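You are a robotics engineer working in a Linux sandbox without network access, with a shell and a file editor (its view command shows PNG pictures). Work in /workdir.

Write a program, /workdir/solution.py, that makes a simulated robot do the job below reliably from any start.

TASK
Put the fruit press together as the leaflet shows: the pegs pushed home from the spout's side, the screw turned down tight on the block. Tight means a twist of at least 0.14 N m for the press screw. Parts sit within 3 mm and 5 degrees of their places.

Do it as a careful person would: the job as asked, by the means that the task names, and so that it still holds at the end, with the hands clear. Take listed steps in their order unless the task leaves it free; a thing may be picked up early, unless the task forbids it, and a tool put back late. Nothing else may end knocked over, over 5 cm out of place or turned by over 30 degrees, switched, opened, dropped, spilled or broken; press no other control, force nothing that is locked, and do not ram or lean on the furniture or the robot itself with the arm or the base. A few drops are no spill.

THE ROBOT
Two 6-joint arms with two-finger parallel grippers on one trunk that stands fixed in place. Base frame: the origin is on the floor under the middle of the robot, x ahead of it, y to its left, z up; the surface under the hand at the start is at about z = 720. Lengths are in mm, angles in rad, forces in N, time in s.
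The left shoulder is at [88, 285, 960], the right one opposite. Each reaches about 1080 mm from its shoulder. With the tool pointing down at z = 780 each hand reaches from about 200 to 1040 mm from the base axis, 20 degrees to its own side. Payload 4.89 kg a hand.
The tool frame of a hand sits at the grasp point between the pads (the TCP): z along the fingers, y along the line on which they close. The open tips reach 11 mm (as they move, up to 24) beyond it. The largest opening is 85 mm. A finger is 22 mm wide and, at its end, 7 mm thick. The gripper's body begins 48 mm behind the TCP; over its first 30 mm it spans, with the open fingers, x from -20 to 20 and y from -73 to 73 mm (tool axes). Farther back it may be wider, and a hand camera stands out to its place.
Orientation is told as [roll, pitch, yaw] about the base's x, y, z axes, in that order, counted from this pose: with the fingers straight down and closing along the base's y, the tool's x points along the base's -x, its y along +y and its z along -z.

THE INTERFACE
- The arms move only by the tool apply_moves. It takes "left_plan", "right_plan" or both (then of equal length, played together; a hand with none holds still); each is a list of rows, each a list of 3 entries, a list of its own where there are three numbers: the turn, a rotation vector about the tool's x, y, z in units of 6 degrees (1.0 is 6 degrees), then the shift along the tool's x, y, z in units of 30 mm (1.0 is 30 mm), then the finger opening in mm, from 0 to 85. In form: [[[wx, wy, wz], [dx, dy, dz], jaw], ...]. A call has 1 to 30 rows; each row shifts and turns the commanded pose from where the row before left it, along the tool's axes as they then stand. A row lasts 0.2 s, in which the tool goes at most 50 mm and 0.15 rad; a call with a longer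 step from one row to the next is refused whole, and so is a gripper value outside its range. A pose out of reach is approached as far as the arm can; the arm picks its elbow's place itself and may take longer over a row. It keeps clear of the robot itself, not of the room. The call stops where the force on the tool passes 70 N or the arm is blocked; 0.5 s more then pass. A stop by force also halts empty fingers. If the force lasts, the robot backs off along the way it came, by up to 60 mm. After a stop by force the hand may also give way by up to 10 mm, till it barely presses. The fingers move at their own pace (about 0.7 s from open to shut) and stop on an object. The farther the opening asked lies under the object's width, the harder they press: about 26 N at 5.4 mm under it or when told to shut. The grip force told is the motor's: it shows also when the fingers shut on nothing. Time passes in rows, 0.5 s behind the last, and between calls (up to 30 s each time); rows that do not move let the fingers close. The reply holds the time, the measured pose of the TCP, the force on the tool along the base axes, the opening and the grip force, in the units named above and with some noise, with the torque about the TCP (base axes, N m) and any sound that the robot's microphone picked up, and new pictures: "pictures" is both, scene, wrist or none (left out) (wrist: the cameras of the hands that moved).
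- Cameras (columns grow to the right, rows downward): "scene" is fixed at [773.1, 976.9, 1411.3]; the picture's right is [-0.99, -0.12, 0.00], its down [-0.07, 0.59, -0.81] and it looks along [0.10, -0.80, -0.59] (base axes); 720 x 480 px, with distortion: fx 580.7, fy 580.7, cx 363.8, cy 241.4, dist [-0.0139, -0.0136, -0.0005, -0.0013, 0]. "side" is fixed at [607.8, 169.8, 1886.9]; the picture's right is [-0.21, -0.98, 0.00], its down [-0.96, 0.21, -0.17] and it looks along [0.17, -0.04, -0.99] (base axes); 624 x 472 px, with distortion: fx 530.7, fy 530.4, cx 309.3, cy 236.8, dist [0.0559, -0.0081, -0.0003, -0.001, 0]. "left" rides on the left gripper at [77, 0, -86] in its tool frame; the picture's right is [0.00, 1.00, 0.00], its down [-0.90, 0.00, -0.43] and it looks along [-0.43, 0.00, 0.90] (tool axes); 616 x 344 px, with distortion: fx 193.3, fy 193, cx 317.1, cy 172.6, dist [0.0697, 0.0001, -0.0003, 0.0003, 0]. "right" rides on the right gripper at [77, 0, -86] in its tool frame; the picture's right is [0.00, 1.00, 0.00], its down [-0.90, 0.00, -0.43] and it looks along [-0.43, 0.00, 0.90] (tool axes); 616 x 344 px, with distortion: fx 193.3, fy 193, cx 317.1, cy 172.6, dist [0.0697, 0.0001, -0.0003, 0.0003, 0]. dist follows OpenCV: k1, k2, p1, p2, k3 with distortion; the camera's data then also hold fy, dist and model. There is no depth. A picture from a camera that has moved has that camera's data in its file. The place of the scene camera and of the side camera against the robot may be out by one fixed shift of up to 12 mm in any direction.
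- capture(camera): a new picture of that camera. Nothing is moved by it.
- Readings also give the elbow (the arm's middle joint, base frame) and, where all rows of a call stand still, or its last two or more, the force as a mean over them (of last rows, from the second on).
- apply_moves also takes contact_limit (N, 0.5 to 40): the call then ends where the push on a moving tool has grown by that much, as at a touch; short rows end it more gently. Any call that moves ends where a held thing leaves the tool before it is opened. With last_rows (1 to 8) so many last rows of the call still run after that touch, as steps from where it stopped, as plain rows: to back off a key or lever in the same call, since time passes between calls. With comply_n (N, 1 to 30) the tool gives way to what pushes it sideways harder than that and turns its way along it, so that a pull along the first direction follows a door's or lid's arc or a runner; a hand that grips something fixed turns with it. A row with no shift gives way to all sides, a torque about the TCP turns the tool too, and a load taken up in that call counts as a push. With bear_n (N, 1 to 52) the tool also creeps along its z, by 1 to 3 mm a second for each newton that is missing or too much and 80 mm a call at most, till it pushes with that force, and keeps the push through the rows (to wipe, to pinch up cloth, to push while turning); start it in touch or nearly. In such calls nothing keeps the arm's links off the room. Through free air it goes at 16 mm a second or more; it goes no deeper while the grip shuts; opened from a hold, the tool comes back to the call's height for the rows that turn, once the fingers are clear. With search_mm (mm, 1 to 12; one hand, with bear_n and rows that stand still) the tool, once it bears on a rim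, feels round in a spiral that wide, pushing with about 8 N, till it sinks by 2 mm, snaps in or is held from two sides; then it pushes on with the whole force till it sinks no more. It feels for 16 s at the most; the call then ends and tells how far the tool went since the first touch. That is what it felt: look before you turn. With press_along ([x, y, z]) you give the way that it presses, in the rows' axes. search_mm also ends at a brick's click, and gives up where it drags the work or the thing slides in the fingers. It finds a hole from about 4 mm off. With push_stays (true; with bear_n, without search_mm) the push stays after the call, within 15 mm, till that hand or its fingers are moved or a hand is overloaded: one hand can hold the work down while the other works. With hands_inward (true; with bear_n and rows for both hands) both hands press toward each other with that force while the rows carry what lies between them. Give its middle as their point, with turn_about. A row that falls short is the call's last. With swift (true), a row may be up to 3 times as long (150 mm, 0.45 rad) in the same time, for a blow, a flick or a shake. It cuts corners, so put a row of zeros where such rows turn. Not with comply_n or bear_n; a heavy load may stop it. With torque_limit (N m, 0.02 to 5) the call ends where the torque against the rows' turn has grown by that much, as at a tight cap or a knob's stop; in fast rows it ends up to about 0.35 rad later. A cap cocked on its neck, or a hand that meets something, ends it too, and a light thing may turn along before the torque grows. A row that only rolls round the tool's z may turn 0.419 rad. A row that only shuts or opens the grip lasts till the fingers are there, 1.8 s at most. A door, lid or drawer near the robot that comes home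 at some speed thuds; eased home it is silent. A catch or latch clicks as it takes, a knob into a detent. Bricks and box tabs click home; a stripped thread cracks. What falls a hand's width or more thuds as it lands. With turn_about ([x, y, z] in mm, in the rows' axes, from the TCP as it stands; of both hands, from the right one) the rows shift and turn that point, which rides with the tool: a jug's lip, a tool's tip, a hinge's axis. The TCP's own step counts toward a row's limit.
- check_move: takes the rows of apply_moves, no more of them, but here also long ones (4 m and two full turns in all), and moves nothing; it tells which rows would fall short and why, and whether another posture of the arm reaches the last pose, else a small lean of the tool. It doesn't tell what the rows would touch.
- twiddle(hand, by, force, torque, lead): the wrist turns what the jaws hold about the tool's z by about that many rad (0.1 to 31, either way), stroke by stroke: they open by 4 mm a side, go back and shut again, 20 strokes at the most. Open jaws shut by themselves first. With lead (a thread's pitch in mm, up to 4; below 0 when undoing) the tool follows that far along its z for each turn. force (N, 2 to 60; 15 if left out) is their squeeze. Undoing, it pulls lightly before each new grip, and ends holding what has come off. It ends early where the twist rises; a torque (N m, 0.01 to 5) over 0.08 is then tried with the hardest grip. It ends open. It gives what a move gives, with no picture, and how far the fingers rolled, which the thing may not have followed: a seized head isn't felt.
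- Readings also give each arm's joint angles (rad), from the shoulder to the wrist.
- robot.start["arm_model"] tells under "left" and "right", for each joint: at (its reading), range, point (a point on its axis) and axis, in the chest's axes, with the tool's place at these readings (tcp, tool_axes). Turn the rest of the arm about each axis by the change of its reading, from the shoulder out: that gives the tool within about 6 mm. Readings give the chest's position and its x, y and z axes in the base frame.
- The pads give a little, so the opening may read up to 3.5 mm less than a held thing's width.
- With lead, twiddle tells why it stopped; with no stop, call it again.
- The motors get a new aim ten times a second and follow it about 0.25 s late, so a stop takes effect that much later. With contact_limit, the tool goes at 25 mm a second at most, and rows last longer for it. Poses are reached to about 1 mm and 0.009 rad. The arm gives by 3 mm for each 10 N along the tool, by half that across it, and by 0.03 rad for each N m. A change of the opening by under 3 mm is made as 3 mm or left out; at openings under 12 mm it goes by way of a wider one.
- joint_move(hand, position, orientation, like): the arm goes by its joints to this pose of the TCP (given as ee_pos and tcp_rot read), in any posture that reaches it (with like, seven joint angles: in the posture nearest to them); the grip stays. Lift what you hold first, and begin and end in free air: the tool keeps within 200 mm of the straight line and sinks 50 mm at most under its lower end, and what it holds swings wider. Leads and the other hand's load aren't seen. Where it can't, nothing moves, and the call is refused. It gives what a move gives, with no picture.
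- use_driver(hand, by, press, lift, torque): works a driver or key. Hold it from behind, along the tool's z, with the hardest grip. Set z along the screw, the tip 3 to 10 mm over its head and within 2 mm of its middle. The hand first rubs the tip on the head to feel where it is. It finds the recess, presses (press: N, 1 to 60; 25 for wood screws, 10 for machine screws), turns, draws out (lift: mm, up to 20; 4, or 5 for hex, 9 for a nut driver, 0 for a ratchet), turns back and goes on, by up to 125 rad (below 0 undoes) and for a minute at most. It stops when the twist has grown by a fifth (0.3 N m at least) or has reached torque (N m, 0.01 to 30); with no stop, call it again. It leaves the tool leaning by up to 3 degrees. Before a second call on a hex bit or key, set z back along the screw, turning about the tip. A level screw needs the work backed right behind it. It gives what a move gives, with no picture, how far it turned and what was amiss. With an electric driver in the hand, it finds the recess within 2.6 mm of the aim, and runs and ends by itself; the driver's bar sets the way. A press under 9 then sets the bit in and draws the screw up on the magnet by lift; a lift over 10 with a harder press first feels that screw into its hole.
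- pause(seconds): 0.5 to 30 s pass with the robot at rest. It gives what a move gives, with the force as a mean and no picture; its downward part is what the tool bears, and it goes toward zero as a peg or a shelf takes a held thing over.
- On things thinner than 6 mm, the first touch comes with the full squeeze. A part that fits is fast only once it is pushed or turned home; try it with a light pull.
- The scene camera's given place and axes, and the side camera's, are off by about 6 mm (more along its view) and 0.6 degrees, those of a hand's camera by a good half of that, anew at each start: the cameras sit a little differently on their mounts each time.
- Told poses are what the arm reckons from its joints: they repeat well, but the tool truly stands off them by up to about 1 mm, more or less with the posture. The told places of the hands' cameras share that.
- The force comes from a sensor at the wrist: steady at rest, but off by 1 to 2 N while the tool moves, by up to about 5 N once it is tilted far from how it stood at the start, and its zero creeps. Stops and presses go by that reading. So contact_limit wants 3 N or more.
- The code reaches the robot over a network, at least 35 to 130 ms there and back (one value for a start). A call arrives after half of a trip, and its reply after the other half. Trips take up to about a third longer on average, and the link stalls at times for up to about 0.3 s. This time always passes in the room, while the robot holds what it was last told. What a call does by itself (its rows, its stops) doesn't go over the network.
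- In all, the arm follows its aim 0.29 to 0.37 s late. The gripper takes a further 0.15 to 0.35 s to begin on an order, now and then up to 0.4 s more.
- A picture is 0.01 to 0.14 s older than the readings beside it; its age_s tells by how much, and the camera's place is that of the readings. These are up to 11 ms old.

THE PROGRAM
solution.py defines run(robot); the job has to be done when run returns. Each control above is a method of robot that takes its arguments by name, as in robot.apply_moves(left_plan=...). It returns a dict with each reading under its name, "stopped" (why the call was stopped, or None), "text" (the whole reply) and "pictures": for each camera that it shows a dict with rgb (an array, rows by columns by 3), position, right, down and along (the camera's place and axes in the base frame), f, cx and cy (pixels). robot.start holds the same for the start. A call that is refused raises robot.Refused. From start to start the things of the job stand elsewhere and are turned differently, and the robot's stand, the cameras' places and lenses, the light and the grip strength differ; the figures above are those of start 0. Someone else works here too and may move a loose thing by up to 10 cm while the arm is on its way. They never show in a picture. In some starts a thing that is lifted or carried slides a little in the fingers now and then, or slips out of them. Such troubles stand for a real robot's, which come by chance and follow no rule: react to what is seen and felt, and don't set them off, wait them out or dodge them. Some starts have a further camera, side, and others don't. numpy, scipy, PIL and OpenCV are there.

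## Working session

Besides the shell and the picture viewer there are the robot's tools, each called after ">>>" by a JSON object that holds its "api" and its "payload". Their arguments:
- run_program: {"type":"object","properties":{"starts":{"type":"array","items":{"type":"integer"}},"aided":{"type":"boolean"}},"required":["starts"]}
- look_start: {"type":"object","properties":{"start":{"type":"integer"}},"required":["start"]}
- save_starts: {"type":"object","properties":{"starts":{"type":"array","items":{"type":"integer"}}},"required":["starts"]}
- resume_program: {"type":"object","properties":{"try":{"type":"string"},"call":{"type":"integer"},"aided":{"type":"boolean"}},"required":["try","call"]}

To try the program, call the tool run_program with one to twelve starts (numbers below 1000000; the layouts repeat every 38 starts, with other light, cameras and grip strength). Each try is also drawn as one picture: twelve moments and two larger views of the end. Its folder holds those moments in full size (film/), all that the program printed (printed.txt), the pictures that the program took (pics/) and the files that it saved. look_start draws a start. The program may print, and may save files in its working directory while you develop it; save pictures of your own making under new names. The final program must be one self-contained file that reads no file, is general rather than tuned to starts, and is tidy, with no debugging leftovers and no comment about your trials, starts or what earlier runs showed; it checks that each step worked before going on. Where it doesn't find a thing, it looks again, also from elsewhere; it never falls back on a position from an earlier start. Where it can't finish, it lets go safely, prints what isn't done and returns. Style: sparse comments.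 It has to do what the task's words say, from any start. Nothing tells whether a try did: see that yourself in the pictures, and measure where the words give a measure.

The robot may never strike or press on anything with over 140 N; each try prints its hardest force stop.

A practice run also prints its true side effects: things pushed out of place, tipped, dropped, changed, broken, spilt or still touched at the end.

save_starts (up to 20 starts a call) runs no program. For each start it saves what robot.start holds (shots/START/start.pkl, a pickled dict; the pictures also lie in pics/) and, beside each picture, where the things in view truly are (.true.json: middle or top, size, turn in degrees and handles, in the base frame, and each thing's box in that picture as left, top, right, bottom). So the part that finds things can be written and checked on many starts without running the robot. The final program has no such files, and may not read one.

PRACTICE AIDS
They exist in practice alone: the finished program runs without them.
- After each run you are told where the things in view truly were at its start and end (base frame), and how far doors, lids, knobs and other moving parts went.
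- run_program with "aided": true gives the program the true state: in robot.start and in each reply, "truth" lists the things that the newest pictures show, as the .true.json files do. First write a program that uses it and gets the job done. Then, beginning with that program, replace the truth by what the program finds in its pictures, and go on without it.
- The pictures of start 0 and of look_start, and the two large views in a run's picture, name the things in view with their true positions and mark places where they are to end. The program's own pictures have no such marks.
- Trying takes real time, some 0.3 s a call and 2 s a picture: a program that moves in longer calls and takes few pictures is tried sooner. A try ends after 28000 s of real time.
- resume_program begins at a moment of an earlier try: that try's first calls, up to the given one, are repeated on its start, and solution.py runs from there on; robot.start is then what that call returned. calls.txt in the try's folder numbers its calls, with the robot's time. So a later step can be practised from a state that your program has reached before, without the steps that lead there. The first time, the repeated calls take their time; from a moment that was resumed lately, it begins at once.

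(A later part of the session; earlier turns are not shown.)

```bash
cd /workdir; cat src/i_job.py
```

```text
# ---------------------------------------------------------------- the job

def post_wish(grip):
    """The camera should look from the side of the short tenon."""
    return 0 if grip.tool[2, 0] < 0 else 8


def peg_wish(grip):
    """The hand leans toward the tip with its camera behind, so that it sees the hole."""
    lean = np.degrees(np.arcsin(grip.tool[0, 2]))
    return abs(lean - 22) / 2 if 10 < lean < 35 and grip.tool[0, 0] < 0 else np.inf


def beam_wish(grip):
    return 0 if grip.cost < 20 else np.inf


def screw_wish(grip):
    """By the knob, with the camera on the side of the tip."""
    return 0 if grip.width > 40 and grip.tool[2, 0] < -0.3 and grip.tool[2, 2] < 0.05 else np.inf


class Step:
    """A part's place in the base's frame, the way out of it, and how far out the part first meets its seat."""

    def __init__(self, name, spot, turns, way, mouth, wish=None):
        self.name, self.kind, self.spot, self.turns = name, name.split()[-1], np.array(spot, float), turns
        self.way, self.mouth, self.wish = way, mouth, wish
        self.leeway = 2.2 if self.kind in ("peg", "basket") else 6.0


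ENDS = (POST_X, -POST_X)
BEAM_FOOT = POST_FOOT + SHOULDER
HALF_TURNS = [np.eye(4), spin(Z, np.pi)]
ANY_TURN = [spin(Z, a) for a in ROUND]


def peg_steps(name, hole):
    return [Step(name, (x, SIDE_Y, POST_FOOT + hole), [spin(Z, -np.pi / 2)], Y, PEG_SHAFT, peg_wish) for x in ENDS]


STEPS = [
    *[Step("post", (x, 0, POST_FOOT), HALF_TURNS, Z, SILL_TOP - POST_FOOT, post_wish) for x in ENDS],
    *peg_steps("lower peg", LOW_HOLE),
    Step("basket", (0, 0, PAN_FLOOR), ANY_TURN, Z, PAN_TOP - PAN_FLOOR),
    Step("block", (0, 0, PAN_FLOOR + PULP_TOP), ANY_TURN, Z, BASKET_TOP - PULP_TOP),
    Step("beam", (0, 0, BEAM_FOOT), HALF_TURNS, Z, 230 - SHOULDER, beam_wish),
    *peg_steps("upper peg", HIGH_HOLE),
    Step("screw", (0, 0, BEAM_FOOT + NUT_TOP - SCREW_TIP), ANY_TURN, Z, SCREW_TIP, screw_wish)]

# Where to try in turn when a part misses its seat: two shifts across its way in mm, a turn about it in degrees.
SEARCH = [(0, 0, 0), (0, 0, 0), (2.2, 0, 0), (-2.2, 0, 0), (0, 2.2, 0), (0, -2.2, 0),
          (2, 2, 1), (-2, -2, -1), (-2, 2, -1), (2, -2, 1)]
TIGHT = 0.235
# How a fitted part sags, the play that it has in its seat, and the ways in which it may have missed its place.
LOOSENESS = collections.defaultdict(
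    lambda: (np.eye(4), np.zeros(6), np.array([0, 0, 8, 0, 0, 0.0])),
    basket=(np.eye(4), np.zeros(6), np.array([5, 5, 1, 0, 0, 0.0])),
    peg=(frame(Z * -0.6, turn(Y * -0.042)), np.array([0.6, 0, 0, 0, 0, 2.5]), np.array([0, 8, 0, 0, 0, 0.0])))


@functools.lru_cache(None)
def low_balls():
    """The parts of the hand that come near the table while the lower pegs go in."""
    balls = hand_balls(30)
    balls = balls[balls[:, 3] > 10]
    poses = [frame((x, y, 52), pointing(-np.pi / 2, rad(25))) for x in ENDS for y in (50, 85, 120)]
    balls = np.vstack([np.c_[apply(T, balls[:, :3]), balls[:, 3]] for T in poses])
    return balls[balls[:, 2] - balls[:, 3] < 100]


def headroom(site, P):
    """How tall a thing may be at these points without hindering the work at this site."""
    P = apply(inv(site), np.concatenate([P[..., :2], np.full_like(P[..., :1], site[2, 3])], -1))[..., :2]
    room = np.where(np.hypot(np.maximum(np.abs(P[..., 0]) - POST_X, 0), P[..., 1]) < 94, 0.0, 300.0)
    for *centre, height, r in low_balls():
        room = np.where(norm(P - centre, axis=-1) < r + 12, np.minimum(room, height - r - 12), room)
    return room


class Job(Handler):
    def __init__(self, robot):
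        super().__init__(robot)
        self.tight = False

    def fitted(self, step):
        return next((p for p in self.world.parts if p.step is step), None)

    def seat(self, step, site=None):
        site = self.base.pose if site is None else site
        place = site @ frame(step.spot)
        return Seat([place @ T for T in step.turns], site[:3, :3] @ step.way * (step.mouth + 14), step.wish)

    # ------------------------------------------------------------ the place of work

    def reach_at(self, site):
        """The least slack that the arms have in the hardest poses of the job."""
        def slack(arm, spots, lean, yaw=-np.pi / 2):
            return min(arm.slack(site @ frame(spot, pointing(yaw, rad(lean)))) for spot in spots)

        posts = slack(self.left, [(x, 0, z) for x in ENDS for z in (132, 190)], 55)
        beam = max(slack(self.left, [(0, 0, 280)], 0, yaw) for yaw in (0, np.pi))
        pegs = min(max(slack(arm, [(x, 45, z), (x, 110, z)], 22) for arm in self.arms) for x in ENDS for z in (50, 240))
        return min(posts, beam, pegs, max(slack(arm, [(0, 0, 355)], 0) for arm in self.arms))

    def in_the_way(self, site):
        loose = [(p, apply(p.pose, p.shape.points)) for p in self.loose()]
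        return [p for p, P in loose if (headroom(site, P) < P[:, 2] - site[2, 3]).any()]

    def choose_site(self):
        """A place for the base, spout toward the robot, that the arms reach and where little is in the way."""
        world, options = self.world, []
        inland = ndimage.binary_erosion(world.table, iterations=10)
        grid = itertools.product(range(690, 860, 15), range(-140, 200, 20), rad((60, 75, 90, 105)))
        for site in [self.base.pose] + [flat(x, y, world.z, yaw) for x, y, yaw in grid]:
            feet = apply(site, [(a, b, 0) for a in (-67, 67) for b in (-80, 80)])
            corners = apply(site, [(a, b, 0) for a in (-140, 0, 140) for b in (-90, 0, 200)])
            reach = self.reach_at(site)
            if reach > 12 and lookup(inland, feet).all() and lookup(world.fixture_gap, corners).min() > 50:
                cost = sum({"peg": 1.0, "stand": 20.0}.get(p.kind, 1.5) for p in self.in_the_way(site))
                options.append((cost - min(reach, 30) / 20 - (site is self.base.pose), site))
        if not options:
            raise Trouble("there is no room to work")
        return min(options, key=lambda option: option[0])[1]

    def set_base(self):
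        if self.base.pose is None:
            raise Trouble("the base is not to be found")
        stays = self.fitted(STEPS[0]) and (self.reach_at(self.base.pose) > 0 or self.fitted(STEPS[4]))
        site = self.base.pose if stays else self.choose_site()
        log("site", site[:3, 3], np.degrees(heading(site[:, 0])), *[p.kind for p in self.in_the_way(site)])
        self.ceiling = headroom(site, GRID)
        moves = site is not self.base.pose
        for part in sorted(self.in_the_way(site), key=lambda p: p.middle()[0]):
            if part.kind != "stand" and not self.move_aside(part, functools.partial(self.handy, part, site)) and moves:
                raise Trouble(f"the {part.kind} is in the way")
        if moves:
            self.put_down(self.fetch([self.base], spot_on_table(site), 14).arm, site)

    def handy(self, part, site, pose):
        """Whether the part can be taken from that pose to its place in a press at the site."""
        before, self.base.pose = self.base.pose, site
        plan = self.plan(part, self.seat(next(s for s in STEPS if s.kind == part.kind)), pose)
        self.base.pose = before
        return plan

    # ------------------------------------------------------------ fitting a part

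    def sight_press(self, view):
        if self.world.quality([view], self.base)[1] > 6:
            before = self.base.pose
            self.world.fit([view], {self.base: STANDING})
            score, weight = self.world.quality([view], self.base)
            log("  press", (inv(before) @ self.base.pose)[:3, 3], np.degrees(gap(before, self.base.pose)[1]), score, weight)
            if score < 0.35:
                self.base.pose = before
                raise Trouble("the press is not where it was")

    def line_up(self, arm, step, goal, proof):
        """Brings the held part in front of its seat, by sight."""
        def wanted(out):
            seat = self.seat(step)
            return shifted(seat.goals[goal], unit(seat.entry) * (step.mouth + out))

        part = arm.held
        # The beam hides the press from the camera, so the first look is taken from beside it.
        aside = self.base.pose[:3, 1] * (48 if step.kind == "beam" else 0)
        self.travel(arm, shifted(wanted(14), aside) @ inv(part.local))
        for number in range(4):
            view = self.look_at_load(arm, proof)
            if number == 0 or step.kind != "beam":
                self.sight_press(view)
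            d, a = gap(part.pose, wanted(7))
            if d < 2 and a < rad(1.5):
                break
            self.move(arm, wanted(7) @ inv(part.local))

    def push(self, arm, home, way, mouth):
        """Feels its way toward home, giving way sideways; returns how far from home it stopped."""
        self.settle(arm, shifted(home, way * (mouth + 4)))
        self.rest()
        zero, aside, out = arm.force, np.zeros(3), mouth + 4
        while out > -3.5:
            out -= 1.5 if out > mouth - 7 or out < 5 else min(4.0, out - 3)
            for _ in range(4):
                self.line(arm, shifted(home, way * out + aside))
                force = arm.force - zero
                across = force - way * (force @ way)
                if norm(across) < 1.8:
                    break
                aside = aside + across * min(0.2, 0.8 / norm(across))
            if force @ way > 2.2:
                break
        left = (arm.pose - home)[:3, 3] @ way
        log("  push", out, left, force, aside)
        return left

    def insert(self, arm, step, goal):
        """Tries till the held part is well inside its seat; returns how far from home it stopped."""
        for number, (a, b, twist) in enumerate(SEARCH):
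            self.line_up(arm, step, goal, 0.12 if number else 0.25)
            seat = self.seat(step)
            way, along = unit(seat.entry), self.base.pose[:3, 0]
            place = seat.goals[goal]
            place = frame(place[:3, 3] + along * a + np.cross(way, along) * b, turn(way * rad(twist)) @ place[:3, :3])
            home = place @ inv(arm.held.local)
            left = self.push(arm, home, way, step.mouth)
            if left < (22 if step.kind == "peg" else min(step.mouth - 10, 15)):
                return left
            self.move(arm, shifted(home, way * (step.mouth + 8)), 10)
        raise Trouble(f"the {step.name} does not go in")

    def misfit(self, arm, part):
        """Looks at a fitted part; returns how far it is from its place, and how well it is seen there."""
        view, step = self.see(arm), part.step
        self.sight_press(view)
        seat = self.seat(step)
        sag, play, error = LOOSENESS[step.kind]
        part.pose = min(seat.goals, key=lambda T: gap(T, part.pose)[1]) @ sag
        self.world.fit([view], {part: play}, (4, 3, 2, 1.5))
        place = part.pose
        starts = [shifted(place, unit(seat.entry) * out) for out in range(0, int(step.mouth) - 12, 7)]
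        pose, gain = self.world.rival(view, part, starts, play + error)
        if gain > 0.1 and gap(place, pose)[0] > step.leeway:
            part.pose = pose
        score, weight = self.world.quality([view], part)
        log("  misfit", part.kind, (pose - place)[:3, 3] @ self.base.pose[:3, :3], gain, score, weight)
        return gap(place, part.pose)[0], score

    def see_peg_home(self, peg, felt=0.0):
        """Looks at a fitted peg and, while it stands out, pushes it on with the shut finger tips."""
        def touching():
            place = self.seat(peg.step).goals[0]
            axes = pointing(heading(place[:, 0]), rad(22))
            return frame(apply(place, (-PEG_HEAD, 0, -2)), axes) @ frame((11, 0, -tip_reach(0)))

        way, step = self.base.pose[:3, 1], peg.step
        arm = max(self.arms, key=lambda a: (min(a.slack(touching()), 10), -gap(a.pose, touching())[0]))
        self.park(self.other(arm))
        for last in (False, False, True):
            self.travel(arm, backed(shifted(touching(), way * -22), 40), 30)
            out, score = self.misfit(arm, peg)
            out = max(out, felt) if score > 0.5 else 36
            if out < step.leeway or last:
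                break
            self.travel(arm, shifted(touching(), way * (out + 10)), 0)
            felt = self.push(arm, touching(), way, out + 4)
            self.move(arm, shifted(arm.pose, way * 10))
        if score < 0.3:
            peg.hand_over(None, None)
            raise Trouble(f"the {step.name} is not in its hole")

    def fit_part(self, step):
        parts, lift = [p for p in self.loose() if p.kind == step.kind], LIFT
        if not parts:
            raise Trouble(f"the {step.name} is not to be found")
        for last in (False, False, True):
            _, arm, _, goal = self.fetch(parts, self.seat(step), lift)
            part = arm.held
            left = self.insert(arm, step, goal)
            self.let_go(arm)
            part.hand_over(self.base, self.seat(step).goals[goal], step)
            if step.kind == "peg":
                return self.see_peg_home(part, left)
            if self.misfit(arm, part)[0] < step.leeway or last:
                return
            part.hand_over(None, part.pose)
            parts, lift = [part], step.mouth + 10

    # ------------------------------------------------------------ the screw

    def tighten(self):
        screw = self.fitted(STEPS[-1])
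        arm = max(self.arms, key=lambda a: a.slack(self.base.pose @ frame((0, 0, 355), pointing(-np.pi / 2))))
        self.park(self.other(arm))

        def over(height=0.0):
            """The hand at the knob, rolled back as far as it goes, with the pads along two of the knob's sides."""
            T = frame(apply(screw.pose, Z * (KNOB + tip_reach(50) - 12 + height)), pointing(heading(screw.pose[:, 1])))
            return T @ spin(Z, np.ceil((arm.solve(T)[0][5] - rad(165)) / rad(60)) * rad(60))

        self.travel(arm, over(35), 72)
        log("  over", np.degrees(arm.solve(arm.pose)[0]))
        self.sight_press(self.see(arm))
        try:
            for _ in range(12):
                back = arm.solve(over())[0][5] - arm.solve(arm.aim)[0][5]
                self.play({arm: [arm.aim @ spin(Z, -a) for a in np.linspace(0, back, 2 + int(abs(back) / 0.35))[1:]]})
                if self.feel(arm, over(), 8, 5) > 4:
                    raise Trouble("the fingers met something above the knob")
                self.rest()
                zero = arm.torque[2]
                self.set_jaw(arm, 0)
                log("  knob", arm.width, arm.force, screw.local[:3, 3])
                if arm.width < 40:
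                    raise Trouble("the knob was not caught")
                self.tight = self.stroke(arm, screw, zero)
                if self.tight:
                    return
                self.set_jaw(arm, 72)
            raise Trouble("the screw does not get tight")
        finally:
            self.set_jaw(arm, 72)
            self.move(arm, backed(arm.pose, 35), 15)

    def stroke(self, arm, screw, zero):
        """Turns the screw by 240 degrees, in small steps when it nears the block; tells whether it is tight."""
        turned, stopped = 0, None
        while turned < 240:
            spare = screw.local[2, 3] - (PAN_FLOOR + PULP_TOP + BLOCK_TOP)
            gentle = spare < 5.5 or arm.torque[2] - zero > 0.12 or stopped
            rows, angle = (1, 4) if gentle else (int(min(6, (240 - turned) / 10, (spare - 5) * 4.5)) or 1, 10)
            plan = [[[0, 0, angle / 6], [0, 0, 0], 0]] * rows
            before = arm.pose
            reply = self.robot.apply_moves(pictures="none", bear_n=4, torque_limit=0.3, **{arm.name + "_plan": plan})
            stopped = self.note(reply)["stopped"]
            arm.aim = arm.pose
            roll = rotvec(before[:3, :3].T @ arm.pose[:3, :3])[2]
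            screw.pose = screw.pose @ frame(Z * -PITCH * roll / (2 * np.pi), turn(-Z * roll))
            turned += rows * angle
            log("   turn", turned, spare, arm.pose[2, 3] - self.world.z, f"{arm.torque[2] - zero:.3f}", arm.force, (stopped or "")[:60])
            if gentle and (arm.torque[2] - zero > TIGHT or stopped and "torque" in stopped):
                if spare > 9:
                    raise Trouble("the screw binds above the block")
                return True
        return False

    # ------------------------------------------------------------ the whole

    def free_hands(self):
        for arm in self.arms:
            if arm.held:
                self.put_down(arm, arm.held_from)

    def assemble(self):
        self.free_hands()
        self.take_stock()
        self.set_base()
        for step in STEPS:
            if not self.fitted(step):
                self.fit_part(step)
        if not self.tight:
            self.tighten()
        for step in STEPS[::-1]:
            if step.kind == "peg":
                self.see_peg_home(self.fitted(step))

    def withdraw(self):
        """Sets down what is still held and takes both hands away."""
        for arm in self.arms:
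            with contextlib.suppress(Trouble, self.robot.Refused):
                if arm.held:
                    self.put_down(arm, arm.held_from)
            with contextlib.suppress(Trouble, self.robot.Refused):
                if arm.held:
                    self.feel(arm, shifted(arm.pose, Z * (self.world.z - arm.pose[2, 3])), 5, 3)
                    self.let_go(arm)
                self.park(arm)

    def missing(self):
        """What is not done."""
        def off(step):
            part = self.fitted(step)
            return not part or step.kind != "screw" and gap(part.pose, self.seat(step).goals[0])[0] > 3

        return [step.name for step in STEPS if off(step)] + ["tightening"] * (not self.tight)

    def work(self):
        for _ in range(8):
            try:
                self.assemble()
                break
            except (Trouble, self.robot.Refused) as trouble:
                print("Setback:", trouble)
        self.withdraw()
        print("Not done: " + ", ".join(self.missing()) if self.missing() else "The press is put together.")
```

```bash
cd /workdir; cat src/a_geom.py src/b_shapes.py src/c_arm.py
```

```text
"""Assembles the fruit press: posts, lower pegs, basket, block, beam, upper pegs, screw."""
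import collections
import contextlib
import functools
import itertools

import cv2
import numpy as np
from scipy import ndimage
from scipy.spatial.distance import cdist
from scipy.spatial.transform import Rotation

X, Y, Z = np.eye(3)
DOWN = np.diag([-1.0, 1.0, -1.0])
HANDS = ("left", "right")
rad = np.radians
norm = np.linalg.norm


def unit(v):
    v = np.asarray(v, float)
    return v / np.maximum(norm(v, axis=-1, keepdims=True), 1e-12)


def turn(vector):
    return cv2.Rodrigues(np.asarray(vector, float))[0]


def rotvec(R):
    return Rotation.from_matrix(R).as_rotvec()


def frame(p=(0, 0, 0), R=None):
    T = np.eye(4)
    T[:3, 3] = p
    if R is not None:
        T[:3, :3] = R
    return T


def spin(axis, angle):
    return frame(R=turn(axis * angle))


def flat(x, y, z, yaw):
    return frame((x, y, z), turn(Z * yaw))


def inv(T):
    return frame(-T[:3, :3].T @ T[:3, 3], T[:3, :3].T)


def apply(T, points):
    return np.asarray(points, float) @ T[:3, :3].T + T[:3, 3]


def shifted(T, d):
    return frame(d) @ T


def heading(v):
    return np.arctan2(v[1], v[0])


def wrap(angle):
    return (angle + np.pi) % (2 * np.pi) - np.pi


def angle_between(a, b):
    return np.arccos(np.clip(unit(a) @ unit(b), -1, 1))


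def gap(A, B):
    """Distance and angle between two poses."""
    return norm(A[:3, 3] - B[:3, 3]), norm(rotvec(A[:3, :3].T @ B[:3, :3]))


def blend(A, B, s):
    w = rotvec(A[:3, :3].T @ B[:3, :3])
    return frame(A[:3, 3] * (1 - s) + B[:3, 3] * s, A[:3, :3] @ turn(w * s))


# ---------------------------------------------------------------- solids

TABLE, WOOD, RED, METAL, BROWN, HOLE, OTHER = range(7)


def line_points(a, b, step):
    a, b = np.asarray(a, float), np.asarray(b, float)
    n = max(1, int(round(norm(b - a) / step)))
    s = (np.arange(n)[:, None] + 0.5) / n
    return a + s * (b - a), np.tile(unit(b - a), (n, 1))


def slab(o, d, lo, hi):
    d = np.where(np.abs(d) < 1e-9, 1e-9, d)
    a, b = (lo - o) / d, (hi - o) / d
    return np.minimum(a, b), np.maximum(a, b)


class Box:
    def __init__(self, x, y, z, stuff=WOOD, traced=True):
        self.lo, self.hi = np.sort(np.array([x, y, z], float), axis=1).T
        self.stuff, self.traced = stuff, traced

    def hit(self, o, d):
        near, far = slab(o, d, self.lo, self.hi)
        t = near.max(1)
        return np.where((t < far.min(1)) & (t > 0), t, np.inf), near.argmax(1)

    def distance(self, P):
        q = np.maximum(self.lo - P, P - self.hi)
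        return norm(np.maximum(q, 0), axis=-1) + np.minimum(q.max(-1), 0)

    def edges(self, eye, step):
        for k in range(3):
            i, j = (k + 1) % 3, (k + 2) % 3
            if self.hi[k] - self.lo[k] < 2 and self.stuff == HOLE:
                continue
            for u, v in itertools.product((self.lo[i], self.hi[i]), (self.lo[j], self.hi[j])):
                a, b = self.lo.copy(), self.hi.copy()
                a[i] = b[i] = u
                a[j] = b[j] = v
                yield line_points(a, b, step)


class Rod:
    """A cylinder or tube along one axis of its part."""

    def __init__(self, axis, span, r, stuff=WOOD, at=(0, 0, 0), bore=0.0, traced=True):
        self.k, self.across = axis, [(axis + 1) % 3, (axis + 2) % 3]
        self.span, self.r, self.bore = sorted(span), r, bore
        self.at, self.stuff, self.traced = np.array(at, float), stuff, traced

    def hit(self, o, d):
        o2, d2 = (o - self.at)[self.across], d[:, self.across]
        a, b = np.maximum((d2 * d2).sum(1), 1e-12), d2 @ o2

        def within(r):
            disc = b * b - a * (o2 @ o2 - r * r)
            root = np.sqrt(np.maximum(disc, 0))
            return np.where(disc > 0, (-b - root) / a, np.inf), (root - b) / a

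        near, far = slab(o[self.k], d[:, self.k], *self.span)
        enter, leave = within(self.r)
        t, face = np.maximum(near, enter), (enter > near).astype(int)
        if self.bore:
            enter, out = within(self.bore)
            hollow = (t > enter) & (t < out)
            t, face = np.where(hollow, out, t), np.where(hollow, 2, face)
        return np.where((t < np.minimum(far, leave)) & (t > 0), t, np.inf), face

    def distance(self, P):
        r = norm((P - self.at)[..., self.across], axis=-1)
        a = np.maximum(r - self.r, self.bore - r) if self.bore else r - self.r
        b = np.maximum(self.span[0] - P[..., self.k], P[..., self.k] - self.span[1])
        return np.hypot(np.maximum(a, 0), np.maximum(b, 0)) + np.minimum(np.maximum(a, b), 0)

    def edges(self, eye, step):
        axis, (u, v) = np.eye(3)[self.k], np.eye(3)[self.across]
        for r in filter(None, (self.r, self.bore)):
            n = max(12, int(2 * np.pi * round(r) / step))
            a = np.arange(n)[:, None] * 2 * np.pi / n
            for s in self.span:
                yield self.at + axis * s + r * (np.cos(a) * u + np.sin(a) * v), np.cos(a) * v - np.sin(a) * u
        if eye is not None and self.stuff != HOLE:
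            e = (eye - self.at)[self.across]
            if norm(e) > self.r:
                for side in (-1, 1):
                    a = heading(e) + side * np.arccos(self.r / norm(e))
                    p = self.at + self.r * (np.cos(a) * u + np.sin(a) * v)
                    yield line_points(p + axis * self.span[0], p + axis * self.span[1], step)


class Prism(Rod):
    """A rod with flat sides, which may taper; radii go to the middles of the sides at its two ends."""

    def __init__(self, axis, span, radii, sides, stuff):
        super().__init__(axis, span, max(radii) / np.cos(np.pi / sides), stuff)
        along, (u, v) = np.eye(3)[axis], np.eye(3)[self.across]
        a = (np.arange(sides)[:, None] + 0.5) * 2 * np.pi / sides
        ring = (np.cos(a) * u + np.sin(a) * v) / np.cos(np.pi / sides)
        self.ends = low, high = [along * s + ring * r for s, r in zip(span, radii)]
        self.normals = np.vstack([np.cross(np.roll(low, -1, 0) - low, high - low), -along, along])
        self.offsets = (self.normals * np.vstack([low, low[0], high[0]])).sum(1)

    def hit(self, o, d):
        rate = d @ self.normals.T
        t = (self.offsets - self.normals @ o) / np.where(np.abs(rate) < 1e-9, 1e-9, rate)
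        near = np.where(rate < 0, t, -np.inf)
        first = near.max(1)
        return np.where((first < np.where(rate < 0, np.inf, t).min(1)) & (first > 0), first, np.inf), near.argmax(1)

    def edges(self, eye, step):
        low, high = self.ends
        for starts, stops in ((low, high), (low, np.roll(low, 1, 0)), (high, np.roll(high, 1, 0))):
            for a, b in zip(starts, stops):
                yield line_points(a, b, step)


# ---------------------------------------------------------------- the parts

POST_X, SIDE_Y, SILL_TOP, POST_FOOT = 92.0, 24.0, 55.0, 18.0
LOW_HOLE, HIGH_HOLE, SHOULDER = 17.0, 206.2, 172.0
PAN_FLOOR, PAN_TOP = 67.0, 89.0
PULP_TOP, BASKET_TOP, BLOCK_TOP, NUT_TOP = 54.0, 80.0, 45.7, 38.0
PEG_HEAD, PEG_SHAFT = 32.0, 50.7
SCREW_TIP, KNOB, PITCH = 19.5, 110.0, 8.0


def around(half, middle=0.0):
    return middle - half, middle + half


class Shape:
    """Solids in the part's frame; rests are the ways in which it can lie on the table."""

    def __init__(self, solids, rests, yaws, level=8.0):
        self.solids, self.rests, self.yaws, self.level = solids, rests, yaws, level
        self.body = [s for s in solids if s.stuff != HOLE]
        self.points = np.vstack([p for s in self.body for p, _ in s.edges(None, 11.0)])
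        self.middle = (self.points.min(0) + self.points.max(0)) / 2
        self.radius = norm(self.points - self.middle, axis=1).max() + 3

    def distance(self, P):
        return np.min([s.distance(P) for s in self.body], axis=0)


def both_ends(make):
    return make(-POST_X) + make(POST_X)


def mortise(x, top):
    return Box(around(8.5, x), around(11.5), (top - 1, top + 0.05), HOLE)


UPRIGHT = [np.eye(4)]
LYING = spin(Y, np.pi / 2) @ frame((0, 0, -115))
SHAPES = {
    "base": Shape(
        [Box(around(125), around(SIDE_Y), (15, SILL_TOP)),
         Box(around(14.8, -52), around(80), (0, 15)), Box(around(14.8, 52), around(80), (0, 15)),
         Rod(2, (SILL_TOP, 65), 52), Rod(2, (65, PAN_FLOOR), 50.8, METAL, traced=False),
         Rod(2, (65, PAN_TOP), 53.7, METAL, bore=50.8), Rod(1, (52, 83), 5.6, METAL, at=(0, 0, 71))]
        + both_ends(lambda x: [mortise(x, SILL_TOP),
                               Rod(1, around(SIDE_Y + 0.05), 4.5, HOLE, at=(x, 0, POST_FOOT + LOW_HOLE))]),
        UPRIGHT, 2 * np.pi),
    "beam": Shape(
        [Box(around(125), around(SIDE_Y), (0, 30)), Rod(2, (30, NUT_TOP), 18, RED),
         Rod(2, (NUT_TOP - 1, NUT_TOP + 0.05), 7.6, HOLE)] + both_ends(lambda x: [mortise(x, 30)]),
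        UPRIGHT, np.pi),
    "post": Shape(
        [Box(around(13), around(17.5), (37, SHOULDER)),
         Box(around(8), around(11), (4, 37)), Box(around(8), around(11), (SHOULDER, 226)),
         Box(around(6.5), around(9.6), (0.2, 4)), Box(around(6.5), around(9.6), (226, 229.8)),
         Rod(1, around(11.05), 4.5, HOLE, at=(0, 0, LOW_HOLE)), Rod(1, around(11.05), 4.5, HOLE, at=(0, 0, HIGH_HOLE))],
        [frame((0, 0, 17.5)) @ LYING @ spin(Z, np.pi / 2), frame((0, 0, 13)) @ LYING], 2 * np.pi, 14.0),
    "basket": Shape(
        [Rod(2, (0, BASKET_TOP), 42.2, bore=36.1), Rod(2, (0, PULP_TOP), 36.1),
         Rod(2, (10, 18.4), 43.1, RED, bore=41.7), Rod(2, (61, 69.5), 43.1, RED, bore=41.7)],
        UPRIGHT, 0),
    "stand": Shape([Box(around(35), around(35), (0, 40)), Rod(2, (39, 40.05), 8.3, HOLE)], UPRIGHT, np.pi / 2),
    "block": Shape(
        [Rod(2, (0, 11.6), 34.5), Rod(2, (11.6, 45), 17), Rod(2, (44.5, BLOCK_TOP), 15.1, METAL)], UPRIGHT, 0),
    "screw": Shape(
        [Prism(2, (0, 2), (3.5, 5), 8, METAL), Rod(2, (2, SCREW_TIP), 5.2, METAL), Rod(2, (SCREW_TIP, 94), 5.3, METAL),
         Rod(2, (94, 102.2), 11, RED), Prism(2, (102.2, 117.5), (24.3, 24.3), 6, RED)],
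        [frame((0, 0, 16.6)) @ spin(Y, rad(80)) @ frame((0, 0, -59))], 2 * np.pi, 17.0),
    "peg": Shape(
        [Prism(0, (-PEG_HEAD, -29.2), (6.3, 8.5), 8, BROWN), Prism(0, (-29.2, -0.8), (8.5, 8.5), 8, BROWN),
         Rod(0, (-0.8, 44), 3.8, BROWN), Prism(0, (44, PEG_SHAFT), (3.7, 1.8), 8, BROWN)],
        [frame((-9.5, 0, 8.4))], 2 * np.pi),
}
KIT = ["base", "beam", "post", "post", "basket", "stand", "block", "screw", "peg", "peg", "peg", "peg"]


class Part:
    """A part lies loose, or it has a carrier: the arm that holds it or, once fitted by a step, the base."""

    def __init__(self, kind):
        self.kind, self.shape = kind, SHAPES[kind]
        self.local = self.carrier = self.step = None

    @property
    def pose(self):
        if self.carrier is None:
            return self.local
        return None if self.carrier.pose is None else self.carrier.pose @ self.local

    @pose.setter
    def pose(self, T):
        self.local = T if self.carrier is None else inv(self.carrier.pose) @ T

    def hand_over(self, carrier, pose, step=None):
        self.carrier, self.step = carrier, step
        self.pose = pose

    def middle(self, pose=None):
        return apply(self.pose if pose is None else pose, self.shape.middle)

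    def pivot(self):
        """The frame in which small changes of the pose are told; in a hand its z points down between the pads."""
        if self.step:
            return frame(self.middle(), self.carrier.pose[:3, :3])
        if self.carrier:
            tool = self.carrier.pose
            return tool @ frame((0, 0, 10), turn(Y * np.arctan2(-tool[2, 0], -tool[2, 2])))
        return frame(self.middle())

    def distance(self, P):
        """Distance of points from the part; only a lower bound for those far from it."""
        d = norm(P - self.middle(), axis=-1) - self.shape.radius
        near = d < 90
        if near.any():
            d[near] = self.shape.distance(apply(inv(self.pose), P[near]))
        return d


# ---------------------------------------------------------------- the gripper

def tip_reach(opening):
    """How far the finger tips stand out beyond the TCP."""
    return np.sqrt(57.5 ** 2 - (opening / 2 - 5.5) ** 2) - 33


def hand_hulls(opening):
    """Convex pieces of the gripper as its camera sees them."""
    t, h = tip_reach(opening), opening / 2
    finger = ([(11, h, t), (11, h + 7.5, t), (11, h, t - 38), (11, h + 9, t - 38)],
              [(14, h + 7, t - 24), (14, h + 16, t - 30), (14, h + 32, t - 57), (14, h + 1, t - 57), (14, h + 1, t - 38)],
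              [(20, h, t - 48), (20, h + 14, t - 48), (20, 6, -84), (20, 20, -90)],
              [(14, h + 32, t - 55), (14, h + 20, t - 55), (14, 66, -75), (14, 30, -90)])
    hulls = [[(k * x, s * y, z) for x, y, z in piece for k in (-1, 1)] for piece in finger for s in (-1, 1)]
    return hulls + [list(itertools.product((-22, 22), (-37, 37), (-54, -90)))]


@functools.lru_cache(None)
def hand_balls(opening):
    """The gripper, its camera and the last link as rows of x, y, z, radius; pads have radius 0."""
    t, h = tip_reach(opening), opening / 2
    finger = [(x, h + y, t - z, 0) for x in (-11, 0, 11) for y in (0, 7.5) for z in (0, 8, 17, 27)]
    knuckle = np.array([54 + opening / 10, -69 - opening * 0.3])
    for s in (0, 0.5, 1):
        y, z = np.array([h + 22, t - 57]) * (1 - s) + knuckle * s
        finger += [(x, y, z, 11) for x in (-5, 5)]
        y, z = np.array([h + 8, t - 53]) * (1 - s) + np.array([13, -84]) * s
        finger += [(x, y, z, 8) for x in (-12, 12)]
    finger += [(x, h + 10, t - 38, 8) for x in (-6, 6)] + [(0, 40, -88, 18), (0, 14, -92, 26)]
    balls = [(x, s * y, z, r) for x, y, z, r in finger for s in (-1, 1)]
    balls += [(0, 0, z, 39) for z in (-112, -135, -160, -185)] + [(0, 0, z, 43) for z in (-212, -240, -268)]
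    return np.array(balls + [(80, 0, -97, 25), (66, 0, -118, 18), (48, 0, -132, 16)], float)


# ---------------------------------------------------------------- the arms

class Trouble(Exception):
    """A step did not go as planned."""


class Arm:
    def __init__(self, robot, name):
        self.robot, self.name = robot, name
        self.side = 1 if name == "left" else -1
        start = robot.start
        model = start["arm_model"][name]
        point, across = np.array(model["point"], float), np.array(model["axis"][1], float)
        self.origin = point[0] + start["chest position"]
        self.offset = (point[5] - point[0]) @ across
        in_plane = point - np.outer(point @ across, across)
        self.upper, self.fore = norm(in_plane[3] - in_plane[1]), norm(in_plane[4] - in_plane[3])
        self.wrist = (point[6] - point[5]) @ unit(np.cross(np.array(model["tool_axes"][2]), across))
        self.length = (np.array(model["tcp"]) - point[5]) @ np.array(model["tool_axes"][2])
        self.mount = None
        self.correction = np.zeros(6)
        self.held = self.held_width = self.held_grip = self.held_from = None
        self.read(start)
        self.aim, self.jaw = self.pose, min(self.width, 85.0)

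    def read(self, reply):
        angles = reply[self.name + "_tcp_rot"]
        self.pose = frame(reply[self.name + "_ee_pos"], Rotation.from_euler("xyz", angles).as_matrix() @ DOWN)
        self.force = np.array(reply[self.name + "_force"], float)
        self.torque = np.array(reply[self.name + "_ft_torque"], float)
        self.width = reply[self.name + "_width"]

    def solve(self, T):
        """Angles (swing, shoulder, elbow, wrist lean, wrist bend, roll) and the reach to spare."""
        x, z = T[:3, 0], T[:3, 2]
        W = T[:3, 3] - self.length * z - self.origin
        swing = heading(W) - np.arcsin(self.offset / max(np.hypot(W[0], W[1]), 200))
        ahead, across = np.array([np.cos(swing), np.sin(swing), 0]), np.array([-np.sin(swing), np.cos(swing), 0])
        m = unit(np.cross(z, across))
        V = W - self.wrist * m
        d, u, f = np.hypot(V @ ahead, V[2]), self.upper, self.fore
        elbow = np.arccos(np.clip((d * d - u * u - f * f) / (2 * u * f), -1, 1))
        shoulder = np.arctan2(V @ ahead, V[2]) - np.arctan2(f * np.sin(elbow), u + f * np.cos(elbow))
        bend = np.arccos(np.clip(-self.side * z @ across, -1, 1))
        roll = np.arctan2(np.cross(m, x) @ z, -m @ x)
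        return np.array([swing, shoulder, elbow, np.arctan2(m @ ahead, m[2]), bend, roll]), u + f - d

    def chain(self, q):
        """Tool pose, elbow, end of the forearm and the two wrist centres for these angles."""
        ahead, across = np.array([np.cos(q[0]), np.sin(q[0]), 0]), np.array([-np.sin(q[0]), np.cos(q[0]), 0])
        elbow = self.origin + self.upper * (np.sin(q[1]) * ahead + np.cos(q[1]) * Z)
        end = elbow + self.fore * (np.sin(q[1] + q[2]) * ahead + np.cos(q[1] + q[2]) * Z)
        m = np.sin(q[3]) * ahead + np.cos(q[3]) * Z
        first = end + self.offset * across
        second = first + self.wrist * m
        z = np.sin(q[4]) * np.cross(across, m) - self.side * np.cos(q[4]) * across
        x = turn(-z * q[5]) @ -m
        return frame(second + self.length * z, np.array([x, np.cross(z, x), z]).T), elbow, end, first, second

    def slack(self, T):
        """Room to the nearest limit of reach or joints, in mm or degrees."""
        q, reach = self.solve(T)
        lean, bend, roll = np.degrees(q[3:])
        return min(reach, 150 - np.degrees(q[2]), 171 - abs(roll), bend - 14, 146 - bend, lean + 35, 150 - lean)

    def balls(self, T, opening):
        _, elbow, end, first, second = self.chain(self.solve(T)[0])
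        hand = hand_balls(int(round(opening)))
        links = [(*(a + (b - a) * s), r) for a, b, r, steps in (
            (first, second, 44, (-0.3, 0.1, 0.55)), (end, first, 46, (-0.1, 0.25, 0.6)),
            (end, elbow, 46, np.arange(0.12, 0.8, 0.11)), (end, elbow, 66, (0.9, 1))) for s in steps]
        return np.vstack([np.c_[apply(T, hand[:, :3]), hand[:, 3]], links])

    def rows(self, poses, jaw):
        rows, last = [], self.aim
        for T in poses:
            step = inv(last) @ T
            rows.append([(rotvec(step[:3, :3]) / rad(6)).tolist(), (step[:3, 3] / 30).tolist(), float(jaw)])
            last = T
        return rows


def straight(A, B, step=40.0, twist=0.13):
    """Evenly spaced poses from A (left out) to B."""
    d, a = gap(A, B)
    n = int(np.ceil(max(d / step, a / twist, 1e-6)))
    return [blend(A, B, (i + 1) / n) for i in range(n)]


def thinned(start, poses, step, twist):
    """As few of the poses as keep every row within the step and the twist."""
    kept, last, waiting = [], start, None
    for T in poses:
        d, a = gap(last, T)
        if waiting is not None and (d > step or a > twist):
            kept += straight(last, waiting, step, twist)
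            last = waiting
        waiting = T
    return kept + straight(last, waiting, step, twist)
```

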